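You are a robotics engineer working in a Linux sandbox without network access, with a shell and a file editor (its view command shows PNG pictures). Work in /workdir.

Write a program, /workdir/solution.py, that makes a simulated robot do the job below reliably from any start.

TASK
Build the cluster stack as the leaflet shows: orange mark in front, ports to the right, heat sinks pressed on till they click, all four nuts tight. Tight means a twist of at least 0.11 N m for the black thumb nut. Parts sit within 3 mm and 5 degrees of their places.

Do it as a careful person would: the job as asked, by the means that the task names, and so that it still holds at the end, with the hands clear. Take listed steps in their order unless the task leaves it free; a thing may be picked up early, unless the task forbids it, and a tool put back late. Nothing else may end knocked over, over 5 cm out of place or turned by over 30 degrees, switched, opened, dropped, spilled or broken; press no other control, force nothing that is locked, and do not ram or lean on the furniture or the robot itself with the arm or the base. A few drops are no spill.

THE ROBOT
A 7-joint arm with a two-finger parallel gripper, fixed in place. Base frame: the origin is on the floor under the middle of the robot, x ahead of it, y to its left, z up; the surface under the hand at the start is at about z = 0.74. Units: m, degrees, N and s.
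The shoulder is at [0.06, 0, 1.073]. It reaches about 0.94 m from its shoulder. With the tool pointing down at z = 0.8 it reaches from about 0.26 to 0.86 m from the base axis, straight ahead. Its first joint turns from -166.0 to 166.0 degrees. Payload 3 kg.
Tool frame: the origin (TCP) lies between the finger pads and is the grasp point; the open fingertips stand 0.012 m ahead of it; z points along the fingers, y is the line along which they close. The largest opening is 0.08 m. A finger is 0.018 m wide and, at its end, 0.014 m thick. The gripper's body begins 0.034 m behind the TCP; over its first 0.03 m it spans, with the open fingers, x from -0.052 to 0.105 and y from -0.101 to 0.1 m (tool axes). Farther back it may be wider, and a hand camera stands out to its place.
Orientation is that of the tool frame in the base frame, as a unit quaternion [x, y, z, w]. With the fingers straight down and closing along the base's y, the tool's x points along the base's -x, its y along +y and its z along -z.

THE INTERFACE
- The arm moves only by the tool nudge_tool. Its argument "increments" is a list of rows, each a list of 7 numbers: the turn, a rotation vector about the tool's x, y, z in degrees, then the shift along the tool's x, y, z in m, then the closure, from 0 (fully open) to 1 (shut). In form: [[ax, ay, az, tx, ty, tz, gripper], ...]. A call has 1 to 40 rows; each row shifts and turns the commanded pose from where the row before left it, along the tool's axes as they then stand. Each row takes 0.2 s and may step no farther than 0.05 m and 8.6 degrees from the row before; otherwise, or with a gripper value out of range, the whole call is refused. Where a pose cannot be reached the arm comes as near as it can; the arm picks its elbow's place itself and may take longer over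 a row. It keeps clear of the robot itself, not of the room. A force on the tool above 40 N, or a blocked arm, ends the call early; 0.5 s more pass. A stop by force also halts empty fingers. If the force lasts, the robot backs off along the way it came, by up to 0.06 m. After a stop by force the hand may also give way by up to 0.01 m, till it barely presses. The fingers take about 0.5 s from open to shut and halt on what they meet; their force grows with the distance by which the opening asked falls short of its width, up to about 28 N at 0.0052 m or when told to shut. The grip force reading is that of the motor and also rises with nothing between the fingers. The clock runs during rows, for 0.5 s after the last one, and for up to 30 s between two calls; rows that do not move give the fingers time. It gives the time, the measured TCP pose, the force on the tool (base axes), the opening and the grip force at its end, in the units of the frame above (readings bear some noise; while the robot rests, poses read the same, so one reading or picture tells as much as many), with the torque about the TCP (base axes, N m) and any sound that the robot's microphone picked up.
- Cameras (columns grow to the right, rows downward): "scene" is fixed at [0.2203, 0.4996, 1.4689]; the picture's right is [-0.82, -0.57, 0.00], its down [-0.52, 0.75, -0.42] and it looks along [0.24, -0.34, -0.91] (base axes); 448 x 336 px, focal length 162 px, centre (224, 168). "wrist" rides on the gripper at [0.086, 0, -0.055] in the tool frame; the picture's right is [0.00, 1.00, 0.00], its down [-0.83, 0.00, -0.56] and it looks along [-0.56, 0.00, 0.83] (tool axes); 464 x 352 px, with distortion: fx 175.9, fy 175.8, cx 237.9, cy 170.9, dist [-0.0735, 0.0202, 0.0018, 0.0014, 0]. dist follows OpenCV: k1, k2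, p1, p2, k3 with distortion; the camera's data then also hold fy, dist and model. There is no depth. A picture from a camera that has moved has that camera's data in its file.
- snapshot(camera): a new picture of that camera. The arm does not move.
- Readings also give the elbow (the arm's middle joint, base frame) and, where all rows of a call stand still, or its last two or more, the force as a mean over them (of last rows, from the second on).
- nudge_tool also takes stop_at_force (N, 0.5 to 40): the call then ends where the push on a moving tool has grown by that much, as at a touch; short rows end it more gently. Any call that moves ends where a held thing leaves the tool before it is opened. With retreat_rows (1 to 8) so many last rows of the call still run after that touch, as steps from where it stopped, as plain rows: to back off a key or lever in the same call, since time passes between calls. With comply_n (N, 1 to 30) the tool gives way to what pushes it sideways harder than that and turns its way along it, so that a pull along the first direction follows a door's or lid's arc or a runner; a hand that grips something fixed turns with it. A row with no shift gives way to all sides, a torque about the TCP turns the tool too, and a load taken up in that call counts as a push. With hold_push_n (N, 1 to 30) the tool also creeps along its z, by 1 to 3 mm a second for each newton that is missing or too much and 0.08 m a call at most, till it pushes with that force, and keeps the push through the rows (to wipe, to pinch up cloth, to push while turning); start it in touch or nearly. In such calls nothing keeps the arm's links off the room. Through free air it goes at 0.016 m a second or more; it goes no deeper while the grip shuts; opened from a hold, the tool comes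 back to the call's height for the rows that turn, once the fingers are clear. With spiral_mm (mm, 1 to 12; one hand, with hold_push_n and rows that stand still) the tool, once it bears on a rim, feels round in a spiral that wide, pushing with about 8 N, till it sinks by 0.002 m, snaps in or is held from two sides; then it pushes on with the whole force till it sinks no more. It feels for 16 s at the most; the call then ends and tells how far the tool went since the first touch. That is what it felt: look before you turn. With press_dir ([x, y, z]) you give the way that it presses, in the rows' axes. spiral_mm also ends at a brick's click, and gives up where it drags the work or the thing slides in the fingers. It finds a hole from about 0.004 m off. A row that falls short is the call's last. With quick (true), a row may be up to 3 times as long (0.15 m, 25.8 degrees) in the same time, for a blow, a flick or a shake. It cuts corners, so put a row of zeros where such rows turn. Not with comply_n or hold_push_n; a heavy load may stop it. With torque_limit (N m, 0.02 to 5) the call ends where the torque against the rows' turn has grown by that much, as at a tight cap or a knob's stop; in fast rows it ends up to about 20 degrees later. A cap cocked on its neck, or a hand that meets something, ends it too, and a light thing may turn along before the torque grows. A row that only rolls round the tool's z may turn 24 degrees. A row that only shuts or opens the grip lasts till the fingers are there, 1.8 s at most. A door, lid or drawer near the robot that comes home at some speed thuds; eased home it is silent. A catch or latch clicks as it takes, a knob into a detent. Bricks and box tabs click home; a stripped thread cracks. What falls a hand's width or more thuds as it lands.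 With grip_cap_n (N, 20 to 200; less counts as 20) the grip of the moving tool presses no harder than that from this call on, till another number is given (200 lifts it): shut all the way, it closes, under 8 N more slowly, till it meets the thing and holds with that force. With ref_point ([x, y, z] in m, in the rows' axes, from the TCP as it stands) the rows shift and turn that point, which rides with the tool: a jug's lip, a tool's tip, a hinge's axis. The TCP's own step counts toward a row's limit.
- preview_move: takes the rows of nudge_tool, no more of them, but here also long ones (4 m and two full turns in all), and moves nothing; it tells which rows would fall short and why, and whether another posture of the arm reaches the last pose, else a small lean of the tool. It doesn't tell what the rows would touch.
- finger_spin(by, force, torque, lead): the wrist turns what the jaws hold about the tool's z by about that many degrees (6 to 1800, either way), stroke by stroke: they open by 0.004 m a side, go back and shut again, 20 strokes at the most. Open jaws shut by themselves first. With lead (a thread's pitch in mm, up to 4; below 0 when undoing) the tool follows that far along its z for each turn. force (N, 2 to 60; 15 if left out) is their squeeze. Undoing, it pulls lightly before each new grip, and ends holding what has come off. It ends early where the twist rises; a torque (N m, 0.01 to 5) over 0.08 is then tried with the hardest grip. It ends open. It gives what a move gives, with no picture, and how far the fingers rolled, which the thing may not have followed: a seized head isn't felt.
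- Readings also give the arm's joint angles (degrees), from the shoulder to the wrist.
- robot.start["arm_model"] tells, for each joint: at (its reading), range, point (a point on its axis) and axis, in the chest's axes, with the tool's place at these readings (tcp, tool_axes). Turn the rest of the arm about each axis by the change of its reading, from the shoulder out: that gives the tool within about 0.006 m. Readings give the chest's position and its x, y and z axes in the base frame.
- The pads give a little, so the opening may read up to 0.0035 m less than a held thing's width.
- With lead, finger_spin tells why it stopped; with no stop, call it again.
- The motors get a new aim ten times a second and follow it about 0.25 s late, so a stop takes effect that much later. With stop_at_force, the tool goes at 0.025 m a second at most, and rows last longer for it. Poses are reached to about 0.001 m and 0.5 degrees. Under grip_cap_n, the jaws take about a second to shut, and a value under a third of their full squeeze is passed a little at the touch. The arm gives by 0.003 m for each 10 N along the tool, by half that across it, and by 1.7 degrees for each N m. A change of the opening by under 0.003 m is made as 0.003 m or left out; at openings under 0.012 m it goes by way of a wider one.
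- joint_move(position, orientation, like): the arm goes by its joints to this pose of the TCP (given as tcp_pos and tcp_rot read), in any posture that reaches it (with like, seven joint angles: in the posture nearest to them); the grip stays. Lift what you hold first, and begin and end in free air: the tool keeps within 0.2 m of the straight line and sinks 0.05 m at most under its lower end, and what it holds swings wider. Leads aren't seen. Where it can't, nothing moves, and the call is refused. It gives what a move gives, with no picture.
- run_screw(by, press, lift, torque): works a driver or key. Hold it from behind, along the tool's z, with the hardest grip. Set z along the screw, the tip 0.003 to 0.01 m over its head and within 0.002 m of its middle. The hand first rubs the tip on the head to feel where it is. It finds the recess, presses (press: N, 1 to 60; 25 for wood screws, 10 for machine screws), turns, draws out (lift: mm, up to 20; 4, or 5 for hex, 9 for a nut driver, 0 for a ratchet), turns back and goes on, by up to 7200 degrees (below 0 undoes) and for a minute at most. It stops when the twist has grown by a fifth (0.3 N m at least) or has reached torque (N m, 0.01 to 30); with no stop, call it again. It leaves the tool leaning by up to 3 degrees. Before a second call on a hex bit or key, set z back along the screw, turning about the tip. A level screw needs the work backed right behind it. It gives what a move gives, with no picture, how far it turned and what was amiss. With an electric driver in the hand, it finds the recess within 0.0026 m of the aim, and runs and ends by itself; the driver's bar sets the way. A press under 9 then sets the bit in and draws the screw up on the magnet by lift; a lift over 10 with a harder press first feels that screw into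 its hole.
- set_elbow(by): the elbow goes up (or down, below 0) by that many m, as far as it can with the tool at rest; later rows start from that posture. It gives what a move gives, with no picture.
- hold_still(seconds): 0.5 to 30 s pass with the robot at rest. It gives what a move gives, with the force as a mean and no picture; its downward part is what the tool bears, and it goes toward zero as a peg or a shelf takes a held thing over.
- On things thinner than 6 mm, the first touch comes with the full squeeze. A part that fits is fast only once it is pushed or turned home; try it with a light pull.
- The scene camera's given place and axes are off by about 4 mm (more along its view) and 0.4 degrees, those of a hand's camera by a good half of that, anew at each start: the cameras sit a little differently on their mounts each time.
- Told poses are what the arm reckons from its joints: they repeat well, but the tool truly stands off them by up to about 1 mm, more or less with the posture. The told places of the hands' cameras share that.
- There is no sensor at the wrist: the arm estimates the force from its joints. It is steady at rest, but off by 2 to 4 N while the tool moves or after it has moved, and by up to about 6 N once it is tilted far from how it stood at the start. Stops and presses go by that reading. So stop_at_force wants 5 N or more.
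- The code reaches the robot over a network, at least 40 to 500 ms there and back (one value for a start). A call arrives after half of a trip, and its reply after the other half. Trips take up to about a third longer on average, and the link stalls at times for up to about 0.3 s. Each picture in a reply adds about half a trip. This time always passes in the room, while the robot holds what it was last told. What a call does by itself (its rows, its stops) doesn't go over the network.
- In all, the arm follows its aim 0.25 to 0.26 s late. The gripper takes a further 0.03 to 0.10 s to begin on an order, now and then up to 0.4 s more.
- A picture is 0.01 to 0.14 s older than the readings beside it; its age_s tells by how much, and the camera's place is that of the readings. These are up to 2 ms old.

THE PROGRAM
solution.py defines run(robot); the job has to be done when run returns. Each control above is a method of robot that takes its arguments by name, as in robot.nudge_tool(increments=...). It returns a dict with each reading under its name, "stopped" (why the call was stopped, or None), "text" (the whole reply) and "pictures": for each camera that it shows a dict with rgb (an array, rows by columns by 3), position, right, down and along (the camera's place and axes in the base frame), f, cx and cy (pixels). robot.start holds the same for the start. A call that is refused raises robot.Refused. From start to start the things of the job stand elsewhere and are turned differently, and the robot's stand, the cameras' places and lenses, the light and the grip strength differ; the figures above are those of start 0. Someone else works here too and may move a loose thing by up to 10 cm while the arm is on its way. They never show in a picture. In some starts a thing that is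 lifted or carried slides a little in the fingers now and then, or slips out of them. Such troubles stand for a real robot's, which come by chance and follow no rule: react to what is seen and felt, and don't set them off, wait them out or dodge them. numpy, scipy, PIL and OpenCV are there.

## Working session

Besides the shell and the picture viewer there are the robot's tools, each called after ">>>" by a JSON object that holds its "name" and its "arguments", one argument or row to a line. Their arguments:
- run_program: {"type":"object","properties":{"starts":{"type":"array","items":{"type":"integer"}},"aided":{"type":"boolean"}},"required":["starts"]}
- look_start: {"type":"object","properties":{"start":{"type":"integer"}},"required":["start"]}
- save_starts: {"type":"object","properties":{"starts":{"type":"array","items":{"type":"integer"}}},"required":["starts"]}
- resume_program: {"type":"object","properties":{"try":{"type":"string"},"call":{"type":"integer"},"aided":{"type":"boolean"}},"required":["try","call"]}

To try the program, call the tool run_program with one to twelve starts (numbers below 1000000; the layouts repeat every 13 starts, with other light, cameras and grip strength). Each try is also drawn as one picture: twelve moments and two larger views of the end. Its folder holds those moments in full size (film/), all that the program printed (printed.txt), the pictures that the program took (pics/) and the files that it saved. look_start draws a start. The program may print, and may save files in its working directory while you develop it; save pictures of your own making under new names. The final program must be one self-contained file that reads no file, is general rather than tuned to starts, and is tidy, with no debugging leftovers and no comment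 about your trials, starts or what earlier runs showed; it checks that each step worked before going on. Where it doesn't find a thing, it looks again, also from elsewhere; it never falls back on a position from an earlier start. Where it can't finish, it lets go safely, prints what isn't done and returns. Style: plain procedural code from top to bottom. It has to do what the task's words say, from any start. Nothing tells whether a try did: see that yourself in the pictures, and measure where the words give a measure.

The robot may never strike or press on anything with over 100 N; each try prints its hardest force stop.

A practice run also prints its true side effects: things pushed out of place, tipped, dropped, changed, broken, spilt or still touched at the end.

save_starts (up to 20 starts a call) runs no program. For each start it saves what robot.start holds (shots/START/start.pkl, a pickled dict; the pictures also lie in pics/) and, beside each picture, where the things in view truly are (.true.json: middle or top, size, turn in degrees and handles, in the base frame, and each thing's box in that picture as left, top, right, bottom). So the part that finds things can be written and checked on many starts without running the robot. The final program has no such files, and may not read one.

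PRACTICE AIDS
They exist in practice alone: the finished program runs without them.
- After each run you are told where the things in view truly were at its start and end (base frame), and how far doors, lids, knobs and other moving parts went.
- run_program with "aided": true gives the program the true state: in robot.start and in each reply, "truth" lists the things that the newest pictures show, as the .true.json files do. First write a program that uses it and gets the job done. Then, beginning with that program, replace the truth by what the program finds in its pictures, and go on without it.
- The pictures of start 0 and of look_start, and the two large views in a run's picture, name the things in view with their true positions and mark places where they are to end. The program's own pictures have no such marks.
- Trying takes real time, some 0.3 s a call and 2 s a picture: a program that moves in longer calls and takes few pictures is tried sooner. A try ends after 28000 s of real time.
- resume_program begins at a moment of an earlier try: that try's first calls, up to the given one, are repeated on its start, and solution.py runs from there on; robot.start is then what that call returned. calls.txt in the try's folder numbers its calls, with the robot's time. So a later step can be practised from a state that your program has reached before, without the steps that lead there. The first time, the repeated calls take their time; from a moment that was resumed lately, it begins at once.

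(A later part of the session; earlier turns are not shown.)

```bash
cd /workdir; cat src/e_find.py src/e_stray.py
```

```text
# ---------------------------------------------------------------- finding things by their colours

def ramp(value, low, high):
    return np.clip((value - low) / (high - low), 0, 1)


def white_balance(views):
    """The white body of the hand fills the foot of each picture."""
    white = np.median(np.vstack([view["rgb"][-35:-5].reshape(-1, 3) for view in views]), 0)
    S["gain"] = np.float32(np.clip(white.mean() / white, 0.85, 1.18))


def colours(view):
    """For each pixel, how well it goes with each of the named colours; last, whether the hand leaves it free."""
    if "colours" not in view:
        rgb = view["rgb"] * S["gain"]
        light = rgb.mean(-1)
        brown = light[np.abs((rgb[..., 0] - rgb[..., 2]) / (3 * light + 30) - 0.145) < 0.05]
        rgb *= np.clip(88 / np.percentile(np.append(brown, np.full(2000, 88)), 35), 0.7, 1.4)
        (r, g, b), light = np.moveaxis(rgb, -1, 0), rgb.mean(-1)
        warm, leafy = (r - b) / (3 * light + 30), (g - (r + b) / 2) / (3 * light + 30)
        green, blue = ramp(leafy, 0.04, 0.11) * ramp(g - r, 0, 15), ramp(-warm, 0.07, 0.13) * ramp(b - g, 10, 25)
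        plain = ramp(warm, 0.09, 0.04) * (1 - green) * (1 - blue)
        white = plain * ramp(light, 115, 165)
        black = np.maximum(ramp(light, 60, 38) * ramp(r - b, 24, 12), plain * ramp(light, 85, 55))
        orange = np.max([ramp(warm, 0.18, 0.25) * ramp(r, 140, 190), ramp(r - g, 48, 72) * ramp(r, 110, 150),
                         ramp(light, 170, 195) * ramp(r - b, 40, 65) * ramp(r + b - 2 * g, -18, -4)], 0)
        round_about = cv2.medianBlur(np.uint8(np.clip(light, 1, 255)), 101)
        shiny = plain * ramp(light / round_about, 1.15, 1.5)
        spot = cv2.getStructuringElement(cv2.MORPH_ELLIPSE, (9, 9))
        dots = plain * ramp(light / (cv2.morphologyEx(light, cv2.MORPH_OPEN, spot) + 10), 1.15, 1.6)
        dotted = cv2.morphologyEx(cv2.morphologyEx(dots, cv2.MORPH_CLOSE, spot), cv2.MORPH_OPEN, spot)
        pale = ramp(warm, 0.06, 0.11) * ramp(warm, 0.33, 0.27) * ramp(light / round_about, 1.1, 1.35)
        wood = ramp(warm, 0.04, 0.08) * ramp(warm, 0.3, 0.24) * ramp(leafy, -0.05, -0.03) * ramp(light, 185, 160)
        free = np.ones(light.shape, np.float32)
        for T, boxes in in_the_way(view):
            for corners in boxes:
                cv2.fillConvexPoly(free, cv2.convexHull(np.int32(project(view, carry(T, skin([corners], 15))))), 0)
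        free[[0, -1]] = free[:, [0, -1]] = 0
        layers = np.dstack([plain, black, white, shiny, dotted, orange, green, blue, pale, wood, free])
        view["colours"] = np.uint8(255 * layers * free[..., None])
    return view["colours"]


def colours_at(view, points):
    return sample(colours(view), project(view, points)) / np.float32(255)


def worth(view, points):
    """A view counts for more where it is near and looks steeply down."""
    way = eye(view)[:3, 3] - points
    return (100 * np.maximum(way[..., 2], 0) / np.sum(way * way, -1)) ** 2


def plan_view(views, middle, half, height, cell):
    """The colours on a level square as all views show them together, and the places of its cells."""
    steps = np.arange(-half, half + cell, cell)
    points = grid(middle[0] + steps, middle[1] + steps, [S["table"] + height])
    total = np.zeros((len(points), WOOD + 2), np.float32)
    for view, first in itertools.product(views, range(0, len(points), 20000)):
        some = points[first:first + 20000]
        ahead = (some - eye(view)[:3, 3]) @ eye(view)[:3, 2] > 20
        total[first:first + 20000] += colours_at(view, some) * (worth(view, some) * ahead)[:, None]
    total = total.reshape(len(steps), len(steps), -1)
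    return total[..., :-1] / (total[..., -1:] + 1e-3), points.reshape(len(steps), len(steps), 3)


def scan(views, stencil, middle, half, height, cell, yaws, count):
    """The level poses at which a stencil matches the plan view best, each with its score."""
    stencil = stencil[stencil[:, 2] < 30]
    size = int(norm(stencil[:, :2]).max() / cell) + 1
    plan, points = plan_view(views, middle, half + size * cell, height, cell)
    points = points[size:-size, size:-size]
    best, turned, found = np.zeros(points.shape[:2]), np.zeros(points.shape[:2]), []
    for yaw in yaws:
        cells, score = np.rint(carry(pose(yaw=yaw), stencil[:, :3])[:, :2] / cell).astype(int) + size, 0
        for colour in np.unique(stencil[:, 3]):
            kernel = np.zeros((2 * size + 1, 2 * size + 1), np.float32)
            np.add.at(kernel, tuple(cells[stencil[:, 3] == colour].T), stencil[stencil[:, 3] == colour, 4])
            score = score + cv2.filter2D(plan[..., int(colour)], -1, kernel)[size:-size, size:-size]
        turned[score > best], best = yaw, np.maximum(best, score)
    while len(found) < count and best.max() > 0.15:
        i, j = np.unravel_index(best.argmax(), best.shape)
        found.append((pose([*points[i, j, :2], S["table"]], turned[i, j]), best[i, j]))
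        best[norm(points - points[i, j]) < 0.8 * size * cell] = 0
    return found


def fit_colours(views, kind, T, free, blockers=(), rounds=8, tries=120):
    """Searches round T for the pose that shows the stencil best. Returns it and a score of up to 1."""
    stencil, free = MODELS[kind]["stencil"], np.array(free, float)
    points, colour, weight = stencil[:, :3], stencil[:, 3].astype(int), stencil[:, 4]
    seen = [worth(view, carry(T, points)) * in_sight(view, carry(T, points), blockers) for view in views]
    chosen = np.argsort([-share @ np.abs(weight) for share in seen])[:5]
    total = sum(seen[k] for k in chosen)
    weight = weight * (total > 0)
    weight /= np.maximum(0.7, np.where(weight > 0, weight[weight > 0].sum(), -weight[weight < 0].sum()))
    dice, mean, spread = np.random.default_rng(0), np.zeros(6), free
    for _ in range(rounds):
        steps = np.vstack([mean, mean + spread * dice.standard_normal((tries, 6))])
        turns = Rotation.from_rotvec(steps[:, 3:], degrees=True).as_matrix() @ T[:3, :3]
        moved = points @ turns.transpose(0, 2, 1) + (T[:3, 3] + steps[:, :3])[:, None]
        scores = sum(colours_at(views[k], moved)[:, np.arange(len(points)), colour]
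                     @ (weight * seen[k] / (total + 1e-9)) for k in chosen)
        elite = steps[np.argsort(-scores)[:tries // 8]]
        mean, spread = elite.mean(0), 0.7 * elite.std(0) + 0.3 * spread
    return nudged(T, mean), float(scores.max())


BOARDS, FLAT, SMALL = ("green", "blue"), ("green", "blue", "cover"), ("sink", "nut", "spacer")
# For each kind: how many there are, the height and cell of its plan view, the turns to try, the least score.
SOUGHT = {"leaflet": (1, 10, 5, range(0, 360, 4), 0.4), "tray": (1, 15, 5, range(0, 90, 5), 0.52),
          "base": (1, 12, 3, range(0, 360, 10), 0.4), "rest": (1, 6, 3, range(0, 180, 3), 0.35),
          "green": (1, 14, 3, range(0, 360, 20), 0.4), "blue": (1, 14, 3, range(0, 360, 20), 0.4),
          "cover": (1, 16, 3, range(0, 180, 10), 0.55), "sink": (2, SINK, 2, range(0, 90, 15), 0.4),
          "nut": (4, NUT, 2, [0], 0.4), "spacer": (8, SPACER, 2, [0], 0.4)}


def blockers_of(things, spare=0.0):
    return [(thing["pose"], MODELS[thing["kind"]]["boxes"] + [[-spare], [spare]]) for thing in things]


def best_views(views, at, count=4):
    return sorted(views, key=lambda view: -worth(view, at) * in_sight(view, [at])[0])[:count]


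def fit_flat_part(views, kind, T, blockers):
    """Boards and the cover may lie aslant on other things. Returns the pose, colour score and edge support."""
    starts = [T @ pose((0, 0, 12), yaw) for yaw in range(0, 180 if kind == "cover" else 360, 45)]
    rough = sorted((fit_colours(views, kind, start, [8, 8, 8, 14, 14, 16], blockers, 6) for start in starts),
                   key=lambda fit: -fit[1])
    fits, near = [], best_views(views, T[:3, 3])
    for T, _ in rough[:3]:
        T, score = fit_colours(views, kind, T, [3, 3, 4, 7, 7, 5], blockers, 10)
        T, support = fit_edges(near, MODELS[kind], T, [4, 4, 4, 6, 6, 4], blockers, (5, 4, 3, 2, 1.5))
        fits.append((T, score, support))
    return max(fits, key=lambda fit: fit[1] + fit[2])


def fit_small_part(views, kind, T, blockers, free=(2, 2, 0, 0, 0, 6)):
    """The pins of a heat sink look alike, so it is also tried turned and a pin aside."""
    if kind != "sink":
        return fit_edges(views, MODELS[kind], T, [3, 3, 0, 0, 0, 0], blockers, (3, 2, 1.5))
    T = max((fit_edges(views, MODELS[kind], T @ pose(yaw=yaw), free, blockers, (2, 1.5, 1.5))
             for yaw in (0, -12, 12, -25, 25, 45)), key=lambda fit: fit[1])[0]
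    T = max((T @ pose(4.86 * step) for step in grid((-1, 0, 1), (-1, 0, 1), [0])),
            key=lambda T: fit_edges(views, MODELS[kind], T, free, blockers, [1.5])[1]
            + colour_score(views, kind, T, blockers))
    return fit_edges(views, MODELS[kind], T, free, blockers, (1.5, 1.5))


def colour_score(views, kind, T, blockers):
    return fit_colours(views, kind, T, np.zeros(6), blockers, 1, 8)[1]


def is_taken(at, others):
    """Whether this place lies behind the leaflet or inside one of the other things."""
    for thing in others:
        local = carry(inv(thing["pose"]), [at])
        if thing["kind"] == "leaflet" and local[0, 1] > 0 and abs(local[0, 0]) < 215 + local[0, 1]:
            return True
        least = {"tray": -99, "base": 6}.get(thing["kind"], 3)
        if gap_to(MODELS[thing["kind"]]["boxes"], local) < least:
            return True
    return False


def faces(leaflet, at):
    x, y, _ = carry(inv(leaflet), at)
    return abs(x) < 230 and -420 < y < -60


def wood_round(views, at, radius=32):
    points = ring(*at[:2], S["table"], radius, 24)[:, :3]
    total = sum(colours_at(view, points) * worth(view, points)[:, None] for view in views)
    return total[:, WOOD].sum() / (total[:, -1].sum() + 1e-6)


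def detect(views, kind, middle, half, others):
    """The things of a kind that the views show within a square, the clearest first."""
    count, height, cell, yaws, least = SOUGHT[kind]
    found = []
    for T, _ in scan(views, MODELS[kind]["stencil"], middle, half, height, cell, yaws, 2 * count + 4):
        at = T[:3, 3] + 8 * UP
        if is_taken(at, [thing for thing in others + found if kind in SMALL or thing["kind"] == "leaflet"]):
            continue
        if kind == "leaflet" and not faces(T, middle):
            continue
        near = blockers_of([thing for thing in others if norm(thing["pose"][:3, 3] - at) < 260], 1.5)
        if kind in FLAT:
            T, score, support = fit_flat_part(views, kind, T, near)
        else:
            T, score = fit_colours(views, kind, T, [cell, cell, 0, 0, 0, yaws[1] if yaws[-1] else 0], near)
            support = 0.0
        if score < least:
            continue
        if kind in SMALL:
            T, support = fit_small_part(best_views(views, at), kind, T, near)
            if support < 0.55 or score + 2 * support < 1.85 or wood_round(views, at) < 0.2:
                continue
            if is_taken(T[:3, 3] + 8 * UP, others + found):
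                continue
        found.append(new_thing(kind, T, score + support))
        if count == 1 and score > 0.75:
            break
    return sorted(found, key=lambda thing: -thing["score"])


# ---------------------------------------------------------------- finding parts that have fallen
# A way to lie is: the colour that shows, the part's turn, the corners of what has that colour, and a model to fit.

def slab(length, width, low, high):
    return grid((-length / 2, length / 2), (-width / 2, width / 2), (low, high))


def roller(radius, height):
    return np.vstack([ring(0, 0, z, radius, 16)[:, :3] for z in (0, height)])


def upright(kind, colour, corners):
    return colour, np.eye(4), corners, MODELS[kind]


def toppled_sink(turn, corners, edges):
    """Corners and edges are given as they then lie, round the part's origin."""
    back, edges = pose(turn=-np.array(turn)), np.vstack(edges)
    edges[:, :9] = carry(back, edges[:, :9].reshape(-1, 3, 3)).reshape(-1, 9)
    return SHINY, pose(turn=turn), carry(back, corners), dict(MODELS["sink"], edges=edges)


def sink_on_its_pins():
    return toppled_sink((180, 0, 0), slab(24, 24, 0, 0), [rim(0, 0, 0, 24.2, 24.2, 1, 2.5, colour=LIGHT)])


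def sink_on_its_side():
    """It shows a comb, with its teeth toward y."""
    teeth, top = 4.86 * (np.arange(6) - 2.5), 13.5
    edges = [*(edge(grid([x + 1.47 * side], (7, 9, 11, 13), [top]), (side, 0, 0), LIGHT, weight=0.5)
               for x in teeth for side in (-1, 1)),
             edge(grid(teeth, [SINK], [top]), (0, 1, 0), LIGHT),
             edge(grid(teeth[1:] - 2.43, [5.5], [top]), (0, 1, 0), LIGHT),
             edge(grid(np.arange(-12, 13, 2.4), [1.7], [top]), (0, -1, 0), LIGHT)]
    return toppled_sink((-90, 0, 0), slab(27, 13.3, top, top) + (0, 8.3, 0), edges)


def on_its_side(kind, colour, flank, *rims):
    """A round part lies along x. Its rims are given as height and radius; its body lies between the first two."""
    (low, radius), (high, _) = rims[:2]
    arcs = np.vstack([ring(0, 0, z, size, 24)[7:18] for z, size in rims])
    model = dict(MODELS[kind], edges=arcs, posts=[(0, 0, radius, low + 1, high - 1, flank)])
    return colour, pose(turn=(0, 90, 0)), roller(radius, high - low) + low * UP, model


def nut_on_its_head():
    """It shows the collar that is to bear on the cover."""
    edges = [ring(0, 0, 2, 9, 32, wall=2 - NUT), ring(0, 0, 0, 6.2, 20), ring(0, 0, 0, 2, 10, colour=DARK)]
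    model = dict(MODELS["nut"], edges=np.vstack(edges), posts=[(0, 0, 9, 3.5, NUT - 1.5, DARK)])
    return BLACK, pose(turn=(180, 0, 0)), roller(9, NUT - 2) + 2 * UP, model


WAYS_TO_LIE = {"green": [upright("green", GREEN, slab(92, 58, 0, PCB))],
               "blue": [upright("blue", BLUE, slab(92, 58, 0, PCB))],
               "cover": [upright("cover", ORANGE, slab(92, 58, 0, COVER))],
               "sink": [upright("sink", DOTTED, slab(27, 27, SINK, SINK)), sink_on_its_pins(), sink_on_its_side()],
               "spacer": [upright("spacer", SHINY, roller(6, SPACER)),
                          on_its_side("spacer", SHINY, (0, 0, 0), (0, 6), (SPACER, 6))],
               "nut": [upright("nut", BLACK, roller(9, NUT)), nut_on_its_head(),
                       on_its_side("nut", BLACK, DARK, (2, 9), (NUT, 9), (0, 6.2))]}
HEIGHTS = {"green": PCB, "blue": PCB, "cover": COVER, "sink": SINK, "spacer": SPACER, "nut": NUT}
EITHER_WAY_UP = ("cover", "spacer")
SURE = {True: (0.5, 0.6), False: (1.12, 1.3)}  # by whether it is flat: the least score of a find, and of a sure one
COMPASS = ring(0, 0, 0, 1, 16)[:, :2]


def silhouette(view, colour, others):
    """The view with two layers: one colour, and how far it is to the hand or to a known thing."""
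    points, depth = hull_of(others), np.full(view["rgb"].shape[:2], 1e4, np.float32)
    pixels = project(view, points)
    inside = in_picture(view, pixels, 0)
    np.minimum.at(depth, tuple(np.int32(pixels[inside] + 0.5).T[::-1]), norm(points[inside] - eye(view)[:3, 3]))
    depth = cv2.erode(depth, np.ones((5, 5))) * (colours(view)[..., -1] > 0)
    return dict(view, layers=np.dstack([colours(view)[..., colour] / np.float32(255), depth]))


def outline_scores(view, corners, band):
    """For each set of corners: how much more of the colour lies in a band inside their outline than outside."""
    outermost = np.argmax(project(view, corners) @ COMPASS.T, 1)
    starts = np.take_along_axis(corners, outermost[..., None], 1)[:, :, None]
    points = starts + np.array([0.15, 0.38, 0.62, 0.85])[:, None] * (np.roll(starts, -1, 1) - starts)
    spots = project(view, points)
    along = spots[:, :, 3:] - spots[:, :, :1]
    normal = band * unit(along)[..., ::-1] * (1, -1)
    inner = (spots + project(view, corners.mean(1))[:, None, None]) / 2
    seen = sample(view["layers"], np.stack([inner, spots - normal, spots + normal, spots + 2.7 * normal]))
    weight = norm(along) * (seen[..., 1].min(0) > norm(points - eye(view)[:3, 3]) - 8)
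    contrast = np.tensordot([0.3, 0.7, -0.6, -0.4], seen[..., 0], 1)
    return np.sum(weight * contrast, (1, 2)) / np.maximum(weight.sum((1, 2)), 2.8 * norm(along).sum((1, 2)) + 1e-6)


def search_outline(views, corners, T, free, bands, tries):
    centre = pose(corners.mean(0))
    corners, T = corners - corners.mean(0), T @ centre
    dice, mean, spread = np.random.default_rng(0), np.zeros(6), np.array(free, float)
    for band in bands:
        steps = np.vstack([mean, mean + spread * dice.standard_normal((tries, 6))])
        turns = Rotation.from_rotvec(steps[:, 3:], degrees=True).as_matrix() @ T[:3, :3]
        moved = corners @ turns.transpose(0, 2, 1) + (T[:3, 3] + steps[:, :3])[:, None]
        sunk = np.maximum(S["table"] - moved[..., 2].min(1), 0)
        steps[:, 2], moved = steps[:, 2] + sunk, moved + sunk[:, None, None] * UP
        scores = np.mean([outline_scores(view, moved, band) for view in views], 0)
        elite = steps[np.argsort(-scores)[:tries // 8]]
        mean, spread = elite.mean(0), 0.6 * elite.std(0) + 0.4 * spread
    return nudged(T, mean) @ inv(centre), float(scores.max())


def size_of(corners):
    return norm(corners - corners.mean(0)).max()


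def fit_outline(views, corners, at, turns, tip):
    """The poses near a place, and within about tip of one of the turns, whose outlines show best, with scores."""
    size, starts = size_of(corners), [pose(at) @ turn @ pose(-corners.mean(0)) for turn in turns]
    wide = max(1.3, size / 11)
    fits = [search_outline(views, corners, T, [size / 4] * 3 + [tip, tip, 16], [wide] * 7, 48) for T in starts]
    fits = [search_outline(views, corners, T, [size / 10] * 3 + [tip / 2, tip / 2, 8], np.geomspace(wide, 1.3, 14), 64)
            for T, _ in sorted(fits, key=lambda fit: -fit[1])[:len(turns) // 6 + 1]]
    return sorted(fits, key=lambda fit: -fit[1])


def turned_about_middle(kind, T, turn):
    middle = pose(HEIGHTS[kind] / 2 * UP)
    return T @ middle @ pose(turn=turn) @ inv(middle)


def fit_flat_stray(views, kind, colour, at, blockers):
    """The pose of a board or the cover, and how sure it is."""
    tips = [(0, 0, 0), *(60 * ring(0, 0, 0, 1, 4)[:, :3])]
    turns = [pose(yaw=yaw) @ pose(turn=tip) for tip in tips for yaw in range(0, 180, 30)]
    return max((choose_face(views, kind, colour, T, score, blockers)
                for T, score in fit_outline(views, WAYS_TO_LIE[kind][0][2], at, turns, 16)), key=lambda fit: fit[1])


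def pattern_score(views, kind, colour, T, blockers):
    """How well the chips and ports stand out from a board's colour, in the views that face its top."""
    stencil = MODELS[kind]["stencil"][MODELS[kind]["stencil"][:, 2] > 1]
    points, bare, scores = carry(T, stencil[:, :3] * (1, 1, 0) + PCB * UP), stencil[:, 4] > 0, [0.0]
    for view in views:
        seen = in_sight(view, points, blockers)
        if unit(eye(view)[:3, 3] - T[:3, 3]) @ T[:3, 2] > 0.3 and min(seen[bare].mean(), seen[~bare].mean()) > 0.4:
            shown = colours_at(view, points)[:, colour]
            scores.append(shown[seen & bare].mean() - shown[seen & ~bare].mean())
    return max(scores)


def choose_face(views, kind, colour, T, score, blockers):
    """An outline leaves open which face is up."""
    T = turned_about_middle(kind, T, (180, 0, 0)) if T[2, 2] < 0 else T
    if kind in BOARDS:
        sides = [turned_about_middle(kind, T, turn) for turn in ((0, 0, 0), (0, 0, 180), (180, 0, 0), (0, 180, 0))]
        patterns = [pattern_score(views, kind, colour, side, blockers) for side in sides]
        S["dbg"].append(np.round([tilt_of(T), score, *patterns], 2))
        if max(patterns) < 0.22:  # On its face, a board stands highest at the end that has the ports.
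            return max(sides[2:], key=lambda side: side[2, 0]), score
        T, score = sides[np.argmax(patterns)], score + max(patterns) / 5
    fitted, support = fit_edges(views, MODELS[kind], T, [2, 2, 2, 4, 4, 4], blockers)
    S["dbg"].append(round(support, 2))
    return (fitted, score + support) if support > 0.62 else (T, score)


def fit_small_stray(views, kind, colour, at, blockers):
    """The pose of a small part, however it lies, and how sure it is."""
    best, most = np.eye(4), 0.0
    for tip, (_, turn, corners, model) in itertools.product((0, 14), [w for w in WAYS_TO_LIE[kind] if w[0] == colour]):
        T, score = fit_outline(views, corners, at, [pose(yaw=yaw) @ turn for yaw in range(0, 180, 36)], tip)[0]
        if score < 0.2:
            continue
        free, about = [2, 2, 2, tip / 3, tip / 3, 5], carry(T, corners.mean(0))
        if colour == DOTTED:
            T, support = fit_small_part(views, kind, T, blockers, free)
        else:
            starts = [T] if kind == "spacer" else [T, pose(about, 180) @ pose(-about) @ T]
            T, support = max((fit_edges(views, model, start, free, blockers) for start in starts), key=lambda f: f[1])
        S.setdefault("dbg", []).append((tip, round(tilt_of(T)), round(score, 2), round(support, 2)))
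        if support > 0.62 and score + support - tip / 150 > most:
            best, most = T, score + support - tip / 150
    return best, most


def tell_nut_side(views, thing, blockers):
    """A nut that lies flat may be either way up."""
    T = turned_about_middle("nut", thing["pose"], (180, 0, 0)) if tilt_of(thing["pose"]) > 90 else thing["pose"]
    T, support = fit_edges(views, MODELS["nut"], T, [2, 2, 1.5, 0, 0, 0], blockers, (3, 2, 1.5))
    over = shifted(turned_about_middle("nut", T, (180, 0, 0)), 1.5 * UP)
    over, other = fit_edges(views, nut_on_its_head()[3], over, [2, 2, 1.5, 0, 0, 0], blockers, (3, 2, 1.5))
    if other > support - 0.1:
        return dict(thing, pose=over, stray=True)
    return dict(thing, pose=T) if thing["stray"] else thing


def rests_on(thing, others):
    """Whether a part lies on the table or on one of the other things."""
    shape = hull_of([thing])
    gap = min((gap_to(boxes, carry(inv(T), shape - 2 * UP)) for T, boxes in blockers_of(others)), default=99)
    return abs(shape[:, 2].min() - S["table"]) < 3.5 or (gap < 5 and shape[:, 2].min() > S["table"])


def spots_of(views, kind, middle, half, heights):
    """Places, the likeliest first, where a patch of a part's size has one of its colours."""
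    spots = []
    for colour, size in {way[0]: size_of(way[2]) for way in WAYS_TO_LIE[kind][::-1]}.items():
        stencil = np.vstack([paint(ring(0, 0, 0, size * share, 16), colour, weight)
                             for share, weight in ((0.15, 0.5), (0.35, 0.5), (1.2, -1))])
        spots += [(score + 0.2 * (colour == DOTTED), T[:3, 3] + height * UP, colour, size) for height in heights
                  for T, score in scan(views, stencil, middle, half, height, 4 if kind in FLAT else 2, [0], 24)]
    return [spot[1:] for spot in sorted(spots, key=lambda spot: -spot[0])]


def detect_strays(views, kind, middle, half, heights, others):
    """Parts of a kind within a square, however they lie and at any of these heights; the clearest first."""
    blockers, tried, found = blockers_of(others), [], []
    bearers = cKDTree(hull_of([thing for thing in others if thing["kind"] != "leaflet"]))
    for at, colour, size in spots_of(views, kind, middle, half, heights):
        if len(tried) == (3 if kind in FLAT else 8) or any(norm(at - old) < size and colour == was for old, was in tried):
            continue
        if at[2] > S["table"] + 32 and bearers.query(at)[0] > size + 12:
            continue
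        points = at + 5 * grid((-1, 1), (-1, 1), (0, 1))
        near = best_views([view for view in views if in_sight(view, points, blockers).mean() > 0.6], at)
        if len(near) < 2 or is_taken(at, [one for one in others + found if kind in SMALL or one["kind"] == "leaflet"]):
            continue
        tried.append((at, colour))
        S["dbg"] = []
        near = [silhouette(view, colour, others) for view in near]
        fit = (fit_flat_stray if kind in FLAT else fit_small_stray)(near, kind, colour, at, blockers)
        thing = new_thing(kind, *fit, stray=True)
        thing["dbg"] = S.get("dbg"), at.round()
        S.setdefault("tried", []).append(thing)
        if thing["score"] < SURE[kind in FLAT][0] or (kind in SMALL and is_taken(middle_of(thing), others + found)):
            continue
        if thing["score"] > 1.6:
            return [thing]
        if kind in FLAT or rests_on(thing, others):
            found.append(thing)
    return sorted(found, key=lambda thing: -thing["score"])
```

```bash
cd /workdir; cat src/f_plan.py; cat devrun.py dev.py held.py lg.sh sub.py nutt.py
```

```text
# ---------------------------------------------------------------- planning grasps

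def about_z(yaws):
    return [pose(yaw=yaw) for yaw in yaws]


# Ways to grip a part: the point that comes between the pads, how far ahead of the TCP it may lie, the turns of the
# hand, the part's width there, and what that way costs.
PORTS, ALL_ROUND = (37.5, 0, PCB + 9), about_z(range(0, 360, 10))
END_ON = [pose(turn=(90, 0, 0)), pose(turn=(-90, 0, 0))]
BOARD_GRIPS = [(PORTS, (7.5, 9, 11), about_z((90, 270)), 21, 0), (PORTS, (7.5, 9, 11), about_z((0, 180)), 30, 3),
               *(((x, 0, 0.8), (3, 7, 10), about_z((0, 180)), 58, 6) for x in (-35, -10, 15, 35)),
               *(((x, y, 0.8), (4, 8), END_ON, PCB, 12) for x, y in (*RODS, (-42, 0)))]
COVER_GRIPS = [*(((x, 0, 2), (6.5, 9, 10.9), about_z((0, 180)), 58, abs(x) / 8) for x in range(-42, 43, 14)),
               *(((x, y, 2), (4, 8), END_ON, COVER, 9) for x, y in grid((-39, -20, 0, 20, 39), (-22, 0, 22)))]
GRIPS = {"green": BOARD_GRIPS, "blue": BOARD_GRIPS, "cover": COVER_GRIPS,
         "sink": [((0, 0, 10), (7, 9, 11, 13), about_z((0, 90, 180, 270)), 27, 0), ((0, 0, 7.5), (8, 13), END_ON, 15, 9)],
         "spacer": [((0, 0, 17.5), (7.5,), ALL_ROUND, 12, 0), ((0, 0, 13), (8, 11), ALL_ROUND, 12, 2),
                    ((0, 0, 11), (8, 11), END_ON, 22, 9)],
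         "nut": [((0, 0, 7), (8, 10.5, 12.5), ALL_ROUND, 18, 0), ((0, 0, 5.5), (8, 11), END_ON, 11, 9)]}
LOOKS_ALIKE = {"green": about_z([0]), "blue": about_z([0]), "cover": about_z((0, 180)),
               "sink": about_z((0, 90, 180, 270)), "spacer": ALL_ROUND, "nut": ALL_ROUND}
LET_GO_ABOVE = {"green": (0, 2, 4), "blue": (0, 2, 4), "cover": (0, 3), "sink": (2, 3, 4, 5, 6, 7),
                "spacer": (5, 8, 11), "nut": [0]}


def lay_down(kind, grip, width):
    """The tool's pose that has a held part on the table at the origin, as near to upright as the hand allows."""
    heading, lean = tool_angles(inv(grip))
    for amount in [*np.arange(min(norm(lean), 62), 0, -3), 0]:
        tool = tool_pose((0, 0, 0), heading, amount * unit(lean))
        points = carry(tool @ grip, MODELS[kind]["hull"])
        tool = shifted(tool, [*-points[:, :2].mean(0), S["table"] - points[:, 2].min()])
        lack = 0.5 - over_table(tool, width + 9)
        if lack < 1.5:
            break
    return shifted(tool, max(lack, 0) * UP)


def grasp_choices(kind, T):
    """All ways to grip a part from above, each with its cost. A way that leaves it more nearly upright costs less."""
    rolls = (0, -7, 7, -13, 13) if kind in FLAT else [0]
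    skews = (0, -12, 12) if kind == "sink" or (kind in SMALL and 30 < tilt_of(T) < 150) else [0]
    pitches = [pose(turn=(0, pitch, 0)) for pitch in range(-175, 181, 5)]
    for point, leads, turns, width, cost in GRIPS[kind]:
        at, toppled = pose(point), {}
        for (number, turn), pitch in itertools.product(enumerate(turns), range(len(pitches))):
            hand = at @ turn @ FINGERS_DOWN @ pitches[pitch]
            lean, slant, way = lean_of(T @ hand), lean_of(hand), (point, width, pitch, number * (kind in FLAT))
            if lean > 58:
                continue
            if way not in toppled:
                grip = inv(hand @ pose((0, 0, -leads[0])))
                toppled[way] = tilt_of(lay_down(kind, grip, width) @ grip) if slant > 20 else 0
            for lead, roll, skew, spare in itertools.product(leads, rolls, skews, (9, 5)):
                yield {"part": T, "hand": T @ hand, "lead": lead, "roll": roll, "skew": skew, "spare": spare,
                       "width": width, "way": (*way, lead, roll),
                       "cost": cost + (lead - leads[0]) / 2 + (9 - spare) * 1.5 + toppled[way] / 3 + lean / 20
                       + (min(slant, 24) + 2 * abs(roll) + abs(skew)) / 8}


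def make_grasp(choice):
    """Adds the tool's pose, the fingers' opening, and the part's pose in the hand once the fingers have shut."""
    hand, width, roll, skew = (choice[key] for key in ("hand", "width", "roll", "skew"))
    thin = width > 50
    back = pose((0, 0, thin * width / 2 * abs(np.sin(np.radians(roll))) - choice["lead"]))
    rolled = hand @ pose(turn=(roll, 0, 0))
    tool = nudged(rolled, np.array([0, 0, 0, 0, 0, skew])) @ back
    spread = width / np.cos(np.radians(skew)) + 18 * abs(np.tan(np.radians(skew))) + 0.15 * abs(roll)
    opening = min(spread + choice["spare"], 80)
    rise = max(0, 0.5 - over_table(tool, opening))
    x, _, z = carry(inv(shifted(tool, rise * UP)), hand[:3, 3])
    return dict(choice, tool=shifted(tool, rise * UP), opening=opening, cost=choice["cost"] + rise / 4,
                grip=inv(shifted((rolled if thin else hand) @ back, rise * UP)) @ choice["part"],
                on_pads=abs(x) < 7 and z <= max(choice["lead"], 11) + 0.01)


def wrist_cost(tool, turn=25):
    """The wrist is best turned by turn, not at the end of its reach, and not bent outward where the arm is folded."""
    reach, bent = reach_left(tool), np.degrees(np.arcsin(tool[:3, 2] @ outward(tool[:3, 3])))
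    return (abs(tool_angles(tool)[0] - bearing(tool[:3, 3]) - turn) / 90 + max(0, 20 - reach) / 5
            + max(0, bent + reach / 10 - 45) / 6)


def approach_gap(tool, opening, points):
    return min(clearance(tool @ pose((0, 0, -back)), opening, points) for back in (0, 10, 20, 32))


def placement(kind, grip, width, seat, near=None):
    """The tool's pose from which a held part is best let go onto its seat, or None. Near is a pose to keep to."""
    if lean_of(grip) > (4 if kind == "nut" else 18) or (kind == "nut" and abs(grip[0, 3]) > 1.5):
        return None
    points, best, most = hull_of(everything()), None, -99
    points = points[norm(points - S["base"]["pose"][:3, 3]) < 330]
    for turn, rise in itertools.product(LOOKS_ALIKE[kind], LET_GO_ABOVE[kind]):
        tool = shifted(S["base"]["pose"] @ seat @ turn @ inv(grip), rise * UP)
        worth = -wrist_cost(tool) - rise - (0 if near is None else 4 * (norm(turn_of(inv(near) @ tool)) > 5))
        if reach_left(tool) > 3 and worth + 10 > most:
            gap = clearance(tool, width + 6, points)
            worth += 2 * min(gap, 2 if kind == "sink" else 5)
            if gap > 0.7 and worth > most:
                best, most = tool, worth
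    return best


def plan_grasp(thing, seat=None):
    """The best clear grasp; if it can, one from which the part can go straight onto its seat."""
    kind, T = thing["kind"], thing["pose"]
    sides = [T, turned_about_middle(kind, T, (180, 0, 0))] if kind in EITHER_WAY_UP and tilt_of(T) > 30 else [T]
    points = hull_of(everything(but=thing))
    points, own = points[norm(points - T[:3, 3]) < 330], hull_of([thing])
    choices = sorted((choice for side in sides for choice in grasp_choices(kind, side)), key=lambda one: one["cost"])
    best, least, fits = None, np.inf, {}
    for grasp in map(make_grasp, choices[:30000]):
        if grasp["cost"] > least + 2:
            break
        tool, opening = grasp["tool"], grasp["opening"]
        cost = grasp["cost"] + wrist_cost(tool)
        if cost > least or not grasp["on_pads"] or reach_left(tool) < 2 or clearance(tool, opening, own) < 1:
            continue
        gap = approach_gap(tool, opening, points)
        if gap < 1.2:
            continue
        if seat is not None and grasp["way"] not in fits:
            fits[grasp["way"]] = placement(kind, grasp["grip"], grasp["width"], seat) is not None
        cost += 2 * max(0, 5 - gap) + 7 * (not fits.get(grasp["way"], True))
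        cost += 5 * sum(norm((old - tool)[:3, 3]) < 15 and norm(turn_of(inv(old) @ tool)) < 18 for old in S["misses"])
        if cost < least - 0.05 and in_reach(tool):
            best, least = dict(grasp, gap=gap), cost
    return best


def openness(thing, way, others):
    """How much room and reach a part gains if it is shifted that way."""
    shape, end = hull_of([thing]) + UP, middle_of(thing) + way
    gaps = [min(others.query(shape + share * way)[0].min(), 25) / share for share in (0.1, 0.25, 0.5, 1)]
    return sum(gaps) + 20 * on_desk(end, -20) - 2 * max(0, norm(end[:2] - SHOULDER[:2]) - 780)


def drag_choices(thing, others):
    """Ways to shift a part, each with a spot for the fingertips and how low they may go. They press on its top;
    a plate that leans on something is rather pushed along from its end."""
    shape, (x, y, z), low = hull_of([thing]), thing["pose"][:3, 2], S["table"] + 1
    aim, shares = middle_of(thing), (0, 0.4) if thing["kind"] in FLAT else [0]
    if thing["kind"] in FLAT and abs(z) < 0.75:
        face = unit(np.array([x, y, 0]) * z)
        ways = sorted(np.cross(UP, [face, -face]), key=lambda way: -openness(thing, 80 * way, others))
        for way, rise, out in itertools.product(ways, (7, 21), (0, 6)):
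            level = shape[np.abs(shape[:, 2] - shape[:, 2].min() - rise) < 6].mean(0)
            spot = level + out * face + way * (((shape - level) @ way).min() - 19)
            yield 100 * way, spot, spot[2]
        aim, shares = shape[shape[:, 2] > shape[:, 2].max() - 5].mean(0), [0]
    ways = sorted(ring(0, 0, 0, 44, 24)[:, :3], key=lambda way: -openness(thing, way, others))
    for way, share in itertools.product(ways[:6], shares):
        spot = (aim + share * way)[:2]
        yield way, np.array([*spot, shape[np.argsort(norm(shape[:, :2] - spot))[:24], 2].max()]), low


def plan_drag(thing):
    """A way that leads a part into the open, the tool's pose to begin with, and how low the fingertips may go."""
    points = hull_of(everything(but=thing))
    choices = list(drag_choices(thing, cKDTree(points)))
    points = points[norm(points - middle_of(thing)) < 330]
    for (way, spot, low), lean in itertools.product(choices, (0, 15, 30)):
        tools = [tool_pose(spot, yaw, axis) @ pose((0, 0, -12))
                 for yaw in range(0, 360, 15) for axis in ring(0, 0, 0, lean, 8 if lean else 1)[:, :3]]
        for tool in sorted((T for T in tools if reach_left(T) > 8), key=wrist_cost):
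            if all(approach_gap(shifted(tool, t * way), 0, points) > 1 for t in np.linspace(0, 1, 5)) and in_reach(tool):
                return way, tool, low
    raise Mishap("the hand can't get at it")


def on_desk(at, margin):
    """Whether a place lies within reach, and among the things that were seen standing on the desk."""
    among = S["desk"] is None or cv2.pointPolygonTest(S["desk"], (float(at[0]), float(at[1])), True) > margin
    return among and norm(at[:2] - SHOULDER[:2]) < 950


def plan_set_down(avoid):
    """The tool's pose that lays the held part down on a free spot within easy reach, turned so that the hand can
    take it again either way round."""
    held, here = S["held"], S["tool"][:3, 3]
    level = lay_down(held["kind"], held["grip"], held["width"])
    points, size = np.vstack([hull_of(everything()), avoid]), norm(MODELS[held["kind"]]["hull"][:, :2]).max()
    size += 0.6 * tilt_of(level @ held["grip"])
    spots = grid(np.arange(-300, 900, 15), np.arange(-800, 800, 15), [0])
    spots = spots[[abs(norm(spot[:2] - SHOULDER[:2]) - 570) < 170 and on_desk(spot, 5) for spot in spots]]
    free = cKDTree(points[:, :2]).query(spots[:, :2])[0] - size
    covered = cKDTree(S["covered"]).query_ball_point(spots[:, :2], size + 8, return_length=True) * 8 / (size + 8) ** 2
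    cost = (norm(spots[:, :2] - here[:2]) / 60 + np.maximum(0, 40 - free) / 3 + 12 * covered + 50 * (free < 6)
            + np.maximum(0, 200 - norm(spots[:, :2] - S["base"]["pose"][:2, 3])) / 12)
    for spot in spots[np.argsort(cost)][:80]:
        tools = [tool for tool in (pose(spot) @ turn @ level for turn in ALL_ROUND[::2]) if reach_left(tool) > 10]
        for tool in sorted(tools, key=lambda tool: wrist_cost(tool, -35) + max(0, 60 - reach_left(tool)) / 20):
            landing = gap_to(MODELS[held["kind"]]["boxes"], carry(inv(tool @ held["grip"]), points))
            if landing > 6 and approach_gap(tool, held["width"] + 9, points) > 8 and in_reach(tool):
                return tool
    raise Mishap("there is no free spot on the desk")


# ---- dev logging (not part of the final program)
import pickle,time,traceback,resource
np.set_printoptions(precision=1,suppress=True,linewidth=200)
LOG=[]; DEV={'tag':[],'truths':[],'calls':0,'t0':time.time(),'log':open('log.txt','w'),'views':open('views.pk2','wb')}
def dlog(*a): print('%4d %4.0f'%(DEV['calls'],S['reply']['t']),'  '*len(DEV['tag']),*a,file=DEV['log'],flush=True)
class Spy:
    def __init__(s,r): s.r=r; s.start=r.start; s.Refused=r.Refused
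    def __getattr__(s,k):
        f=getattr(s.r,k)
        def g(**kw):
            DEV['calls']+=1; r=f(**kw)
            if k=='snapshot': DEV['truth']=r.get('truth'); DEV['truths'].append(DEV['truth'])
            elif k=='preview_move': DEV.get('pv',0)<6 and dlog('preview',r['text'][:200]); DEV['pv']=DEV.get('pv',0)+1
            elif r.get('stopped') or 'heard' in r or ('out of reach' in r['text'] and k!='set_elbow') or k=='finger_spin' or 'torque_limit' in kw:
                dlog('!',k,str(r.get('stopped'))[:70],r.get('heard',''),'REACH' if 'out of reach' in r['text'] else '','F',r['ft_force'],'w',r['width'],'at',np.array(r['tcp_pos'])*1000,r.get('fingers rolled',''),'q7',r['joint angles'][6],'Tz',S['reply']['ft_torque'][2],r['ft_torque'][2])
            return r
        return g
_look=look
def look():
    v=_look()
    LOG.append(0); pickle.dump(dict({k:x for k,x in v.items() if k!='colours'},rgb=cv2.imencode('.jpg',np.uint8(v['rgb']),[cv2.IMWRITE_JPEG_QUALITY,98,cv2.IMWRITE_JPEG_SAMPLING_FACTOR,cv2.IMWRITE_JPEG_SAMPLING_FACTOR_444])[1],tag='/'.join(DEV['tag']),call=DEV['calls'],lens=S['lens_shift'],truth=DEV.get('truth'),state=state()),DEV['views'])
    v['n']=len(LOG)-1
    return v
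def state(): return pickle.dumps({k:S.get(k) for k in('lens_shift','mount','table','desk','base','stack','loose','held','astray','gain','closure','aim')})
def sT(T): return 'None' if T is None else '%s y%.1f t%.1f'%(T[:3,3],yaw_of(T),tilt_of(T))
NAMES={'green':'green node board','blue':'blue node board','cover':'vented cover','spacer':'white spacer','sink':'clip-on heat sink','nut':'black thumb nut'}
def tru(x):
    L=[t for tr in DEV['truths'][-4:] for t in tr or [] if t['name']==NAMES.get(x['kind'])]
    if not L or not x['stray']: return ''
    t=min(L,key=lambda t:norm(np.array(t['centre'])*1000-middle_of(x))); return ' |true d%s t%s y%s'%(np.array(t['centre'])*1000-middle_of(x),t['tilt'],t['yaw'])
def show(x):
    if isinstance(x,np.ndarray) and x.shape==(4,4): return sT(x)
    if isinstance(x,dict) and 'pose' in x: return '%s%s %s s%.2f%s'%('STRAY '*x['stray'],x['kind'],sT(x['pose']),x.get('score',0),tru(x))
    if isinstance(x,dict) and 'grip' in x: return 'grasp w%d slant%.0f lean%.0f lead%.1f r%d k%d  gap%.1f reach%.0f c%.1f'%(x['width'],lean_of(x['grip']),lean_of(x['tool']),x['lead'],x['roll'],x['skew'],x['gap'],reach_left(x['tool']),x['cost'])
    if isinstance(x,tuple): return ' '.join(map(show,x))
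    if isinstance(x,(float,np.floating)): return '%.2f'%x
    if isinstance(x,list): return '[%d]'%len(x)
    return str(x)
def spy(name,before=None,after=None):
    f=globals()[name]
    def g(*a,**k):
        if before: dlog(name,'v%d'%len(LOG),before(*a))
        DEV['tag'].append(name)
        try: r=f(*a,**k)
        except Mishap as e:
            if not getattr(e,'said',0): dlog('MISHAP',e,'v%d'%len(LOG)); e.said=1
            raise
        finally: DEV['tag'].pop()
        if after: dlog(name,'->',after(r,*a))
        return r
    globals()[name]=g
R=lambda r,*a:show(r)
def mapline(*a): return ' '.join('%s(%.0f,%.0f|%.1f)'%(t['kind'][:3],*t['pose'][:2,3],t['score']) for t in S['loose'])
spy('calibrate',None,lambda r,b:'%s %s lens %s %s'%(r,show(b),S['lens_shift'][:3,3],turn_of(S['lens_shift'])))
spy('survey',show,mapline); spy('locate',None,R); spy('gets_shut_in'); _pg=plan_grasp; spy('plan_grasp',None,R); _pg2=plan_grasp; plan_grasp=lambda *a:(_pg if 'gets_shut_in' in DEV['tag'] else _pg2)(*a); spy('take'); spy('put_aside',lambda *a:'')
spy('install',lambda k,s:'%s %s real %.0f'%(k,s[:3,3],time.time()-DEV['t0'])); spy('fit_stack',None,lambda r,v:'v%d n%d %s %.2f'%(v[-1]['n'],len(v),sT(inv(S['base']['pose'])@r[0]),r[1]))
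_tg=track_grip
def track_grip(v):
    r=_tg(v); g=S['held']['grip']
    if r[0]>.5 or r[1]<.7 or DEV['tag'][-1:]==['take']: dlog('grip v%d moved %.2f sup %.2f %s lean %.1f'%(v[-1]['n'],*r,g[:3,3],lean_of(g)))
    return r
spy('line_up',None,lambda r,*a:'v%d'%len(LOG)); spy('find_astray',lambda:show(S['astray']),lambda r:show(S['loose'][-1])); spy('search',show,mapline)
spy('detect_strays',None,lambda r,V,k,*a:'v%d-%d '%(V[0]['n'],V[-1]['n'])+' ; '.join(map(show,r[:3])))
spy('fit_seated',None,lambda r,V,k,*a:'v%d %s %s %.2f'%(V[-1]['n'],k,sT(r),S['support']))
spy('lower_onto'); spy('press',None,lambda r,m:'%s'%r); spy('press_on_top',lambda *a:''); spy('spin',None,R); spy('tighten',show); spy('turn_to_front',lambda:'')
spy('drag',show); spy('plan_drag',None,lambda r,t:'%s %s lean %.0f'%(r[0],r[1][:3,3],lean_of(r[1]))); spy('recover',lambda:''); spy('feel_grip',lambda:''); spy('make_room')
_run=run
import builtins
def print(*a,**k):
    if 'file' in k or 'Not done' in a[0] or 'built' in a[0] or 'Error' in a[0]: builtins.print(*a,**k)
def run(robot):
    try: _run(Spy(robot))
    except Exception: DEV['log'].write(traceback.format_exc()); print(traceback.format_exc()[-600:])
    finally:
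        DEV['views'].close(); dlog('end real %.0f cpu %.0f mem %d'%(time.time()-DEV['t0'],time.process_time(),resource.getrusage(0).ru_maxrss/1e3))
import pickle,glob,mont,time
exec(''.join(open(f).read() for f in sorted(glob.glob('/workdir/src/[a-y]_*.py'))))
np.set_printoptions(precision=2,suppress=True,linewidth=200)
def oldview(p):
    t=p['tcp']; T=np.eye(4); T[:3,:3]=Rotation.from_quat(t['tcp_rot']).as_matrix(); T[:3,3]=1000*np.array(t['tcp_pos'])
    v=make_view(p,T,t['width']*1000); v['truth']=p.get('truth'); v['tag']=p.get('tag'); return v
def draw(view,items,s=3,blockers=(),crop=None):
    im=cv2.resize(np.uint8(255*(view['rgb'][:,:,::-1]/255)**0.8),None,fx=s,fy=s,interpolation=cv2.INTER_CUBIC)
    allp=[]
    for model,T in items:
        rows,px,n=probes(view,model,T,blockers)
        if not len(rows): continue
        off,cl=find_edges(view,rows,px,n,2); allp.append(px)
        for p,o,c in zip(px,off,cl):
            cv2.circle(im,tuple(np.int32(((p+.5)*s-.5)*16)),20,(0,255,255) if c>.3 and abs(o)<.8 else (0,0,255),-1,cv2.LINE_AA,4)
    if crop and allp:
        c=np.vstack(allp); c=((c.min(0)+c.max(0))/2+.5)*s
        im=cv2.getRectSubPix(im,(crop,crop),(float(round(c[0]))-.5,float(round(c[1]))-.5))
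    return im
def lensinfo(): return np.r_[S['lens_shift'][:3,3],turn_of(S['lens_shift'])]
def load(run):
    d=glob.glob('/workdir/runs/%03d_*'%run)[0] if isinstance(run,int) else run
    V=pickle.load(open(d+'/views.pkl','rb'))
    for v in V: v['rgb']=np.float32(v['rgb'] if v['rgb'].ndim==3 else cv2.imdecode(v['rgb'],1)); v.setdefault('held',[])
    S['lens_shift']=V[-1]['lens']; return V
def resid(views,model,T,blockers=()):
    o=[];c=[]
    for v in views:
        rows,px,n=probes(v,model,T,blockers)
        if len(rows): a,b=find_edges(v,rows,px,n,1.5); o.append(a); c.append(b*rows[:,13])
    o=np.concatenate(o);c=np.concatenate(c); return np.sqrt(np.sum(c*np.minimum(o*o,.5))/c.sum()),np.sum(c*o)/c.sum()
def ortho(v,T,z,w,h,s=8):
    g=grid(np.arange(h/2,-h/2,-1/s),np.arange(-w/2,w/2,1/s))[:,::-1]
    px=project(v,carry(T,np.c_[g,np.full(len(g),z)]))
    im=sample(v['rgb'],px,cv2.INTER_CUBIC).reshape(int(h*s),int(w*s),3)
    return np.uint8(255*(np.clip(im[:,:,::-1],0,255)/255)**.8).copy()
def survey_data(L):
    d=glob.glob('/workdir/runs/02[12]_start%d'%(13+L))[0]; V=load(d); tr,B=pickle.load(open(d+'/truth.pkl','rb')); return V,tr,B
def bgr(v): return np.uint8(v['rgb'][:,:,::-1])
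NAMES={'base':'cluster base','green':'green node board','blue':'blue node board','cover':'vented cover','spacer':'white spacer','sink':'clip-on heat sink','nut':'black thumb nut'}
def truths(L):
    import maps
    V,tr,B=survey_data(L); out=[]
    for t in tr+maps.things(L):
        if not any(u['name']==t['name'] and norm(np.array(u['centre'])-t['centre'])<.006 for u in out): out.append(t)
    return out
def tposes(tr,kind):
    return [pose([t['centre'][0]*1000,t['centre'][1]*1000,t['foot_top_z'][0]*1000],t['yaw']) for t in tr if t['name']==NAMES.get(kind,kind)]
def mosaic(V,mid,half,z,cell):
    st=np.arange(half,-half,-cell); g=grid(mid[0]+st,mid[1]+st,[z]); A=0;W=1e-9
    for v in V:
        px=project(v,g); w=(worth(v,g)*sample(colours(v),px)[:,-1]/255.*((g-eye(v)[:3,3])@eye(v)[:3,2]>20))[:,None]**2
        A=A+sample(v['rgb'],px)*w; W=W+w
    return np.uint8((A/W).reshape(len(st),len(st),3)[:,:,::-1]).copy()
def drawmap(V,things,mid,half=450,cell=2,z=750):
    im=mosaic(V,mid,half,z,cell)
    for t in things:
        h=carry(t['pose'],MODELS[t['kind']]['hull']); h=h[h[:,2]<790]
        c=cv2.convexHull(np.int32(np.c_[mid[1]+half-h[:,1],mid[0]+half-h[:,0]]/cell)); cv2.polylines(im,[c],True,(255,0,255),1)
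    return im

class Run:
    def __init__(s,n,start=None):
        s.d=sorted(glob.glob('/workdir/runs/%03d_start%s'%(n,'*' if start is None else start)))[0]; s.V=[]
        if glob.glob(s.d+'/views.pkl'): s.V=pickle.load(open(s.d+'/views.pkl','rb')); return
        f=open(s.d+'/views.pk2','rb')
        try:
            while 1: s.V.append(pickle.load(f))
        except Exception: pass
    def __getitem__(s,i):
        if isinstance(i,slice): return [s[k] for k in range(*i.indices(len(s.V)))]
        v=dict(s.V[i]); v['rgb']=np.float32(cv2.imdecode(v['rgb'],1)); v['n']=i; return v
    def state(s,i):
        S.update(pickle.loads(s.V[i]['state']))
        for t in S['loose']: t.setdefault('stray',False)
    def show(s,idx,cols=4,scale=1,out='v/a.png'): mont.mont([bgr(s[i]) for i in idx],out,cols,scale)
from dev import *
import sys
def cases(run,st,kinds):
    r=Run(run,st); out=[]; cur=None
    for i,v in enumerate(r.V):
        s=pickle.loads(v['state']); h=s['held']
        if not h or h['kind'] not in kinds: cur=None; continue
        mid=carry(v['tool']@h['grip'],(0,0,HEIGHTS[h['kind']]/2))
        L=[t for t in v['truth'] or [] if t['name']==NAMES[h['kind']] and norm(np.array(t['centre'])*1000-mid)<25]
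        t=min(L,key=lambda t:norm(np.array(t['centre'])*1000-mid)) if L else None
        if cur is None: cur=[]; out.append(cur)
        cur.append((i,carry(inv(v['tool']),mid),None if t is None else carry(inv(v['tool']),np.array(t['centre'])*1000),None if t is None else t['tilt'],v['tag']))
    return r,out
if __name__=='__main__':
  np.set_printoptions(precision=1)
  kind=sys.argv[1]
  for st in map(int,sys.argv[2:]):
    r,C=cases(30,st,[kind])
    for c in C:
        tr=np.array([x[2] for x in c if x[2] is not None])
        if not len(tr): print(st,c[0][0],'no truth'); continue
        e=np.array([x[1] for x in c if x[2] is not None])
        print(st,'v%d-%d'%(c[0][0],c[-1][0]),'true',tr[0],'->',tr[-1],'tilt',[x[3] for x in c if x[2] is not None][-1],'| est',e[0],'->',e[-1],'maxerr',np.abs(e-tr)[1:].max(0) if len(e)>1 else '')
#!/bin/sh
# lg.sh run start from to  (call numbers), compact
awk -v a=${3:-0} -v b=${4:-99999} '$1>=a && $1<=b' runs/$1_start$2/log.txt | sed 's/the force on the tool changed by as much as was aske/force/; s/nudge_tool stopped in//; s/  */ /g' | cut -c1-${W:-170}
def sub(p,a,b):
    p='/workdir/src/'+p if '/' not in p else p
    s=open(p).read(); assert s.count(a)==1,(p,a,s.count(a)); open(p,'w').write(s.replace(a,b))
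from dev import *
def flipped(r=6.2,h=2): return dict(MODELS['nut'],edges=np.vstack([ring(0,0,h,9,32,wall=h-NUT),ring(0,0,0,r,20),ring(0,0,0,2,10,colour=DARK)]),posts=[(0,0,9,h+1.5,NUT-1.5,DARK)])
def test(r,idx,at):
    r.state(idx[-1]); V=[r[i] for i in idx]; out=[]
    T=pose((*at[:2],S['table']))
    for free in ([2,2,.3,0,0,0],[2,2,2,0,0,0]):
        a,sa=fit_edges(V,MODELS['nut'],T,free,(),(3,2,1.5))
        b,sb=fit_edges(V,flipped(),turned_about_middle('nut',T,(180,0,0)),free,(),(3,2,1.5))
        out+=['up %.2f z%.1f fl %.2f z%.1f |'%(sa,a[2,3]-S['table'],sb,b[2,3]-S['table']-11)]
    return ' '.join(out)
for st in (46,47,48,52):
    r=Run(28,st); i=0
    while i<len(r.V)-3:
        if r.V[i]['tag'].endswith('locate') and r.V[i+2]['tag'].endswith('locate'):
            aim=r.V[i+1]['tool'][:3,3]
            L=[t for k in (0,1,2) for t in r.V[i+k]['truth'] or [] if 'nut' in t['name'] and t['centre'][2]<.75 and norm(np.array(t['centre'][:2])*1000-aim[:2])<25]
            if L: print(st,i,L[0]['tilt'],test(r,[i,i+1,i+2],np.array(L[0]['centre'])*1000))
            i+=3
        else: i+=1
```

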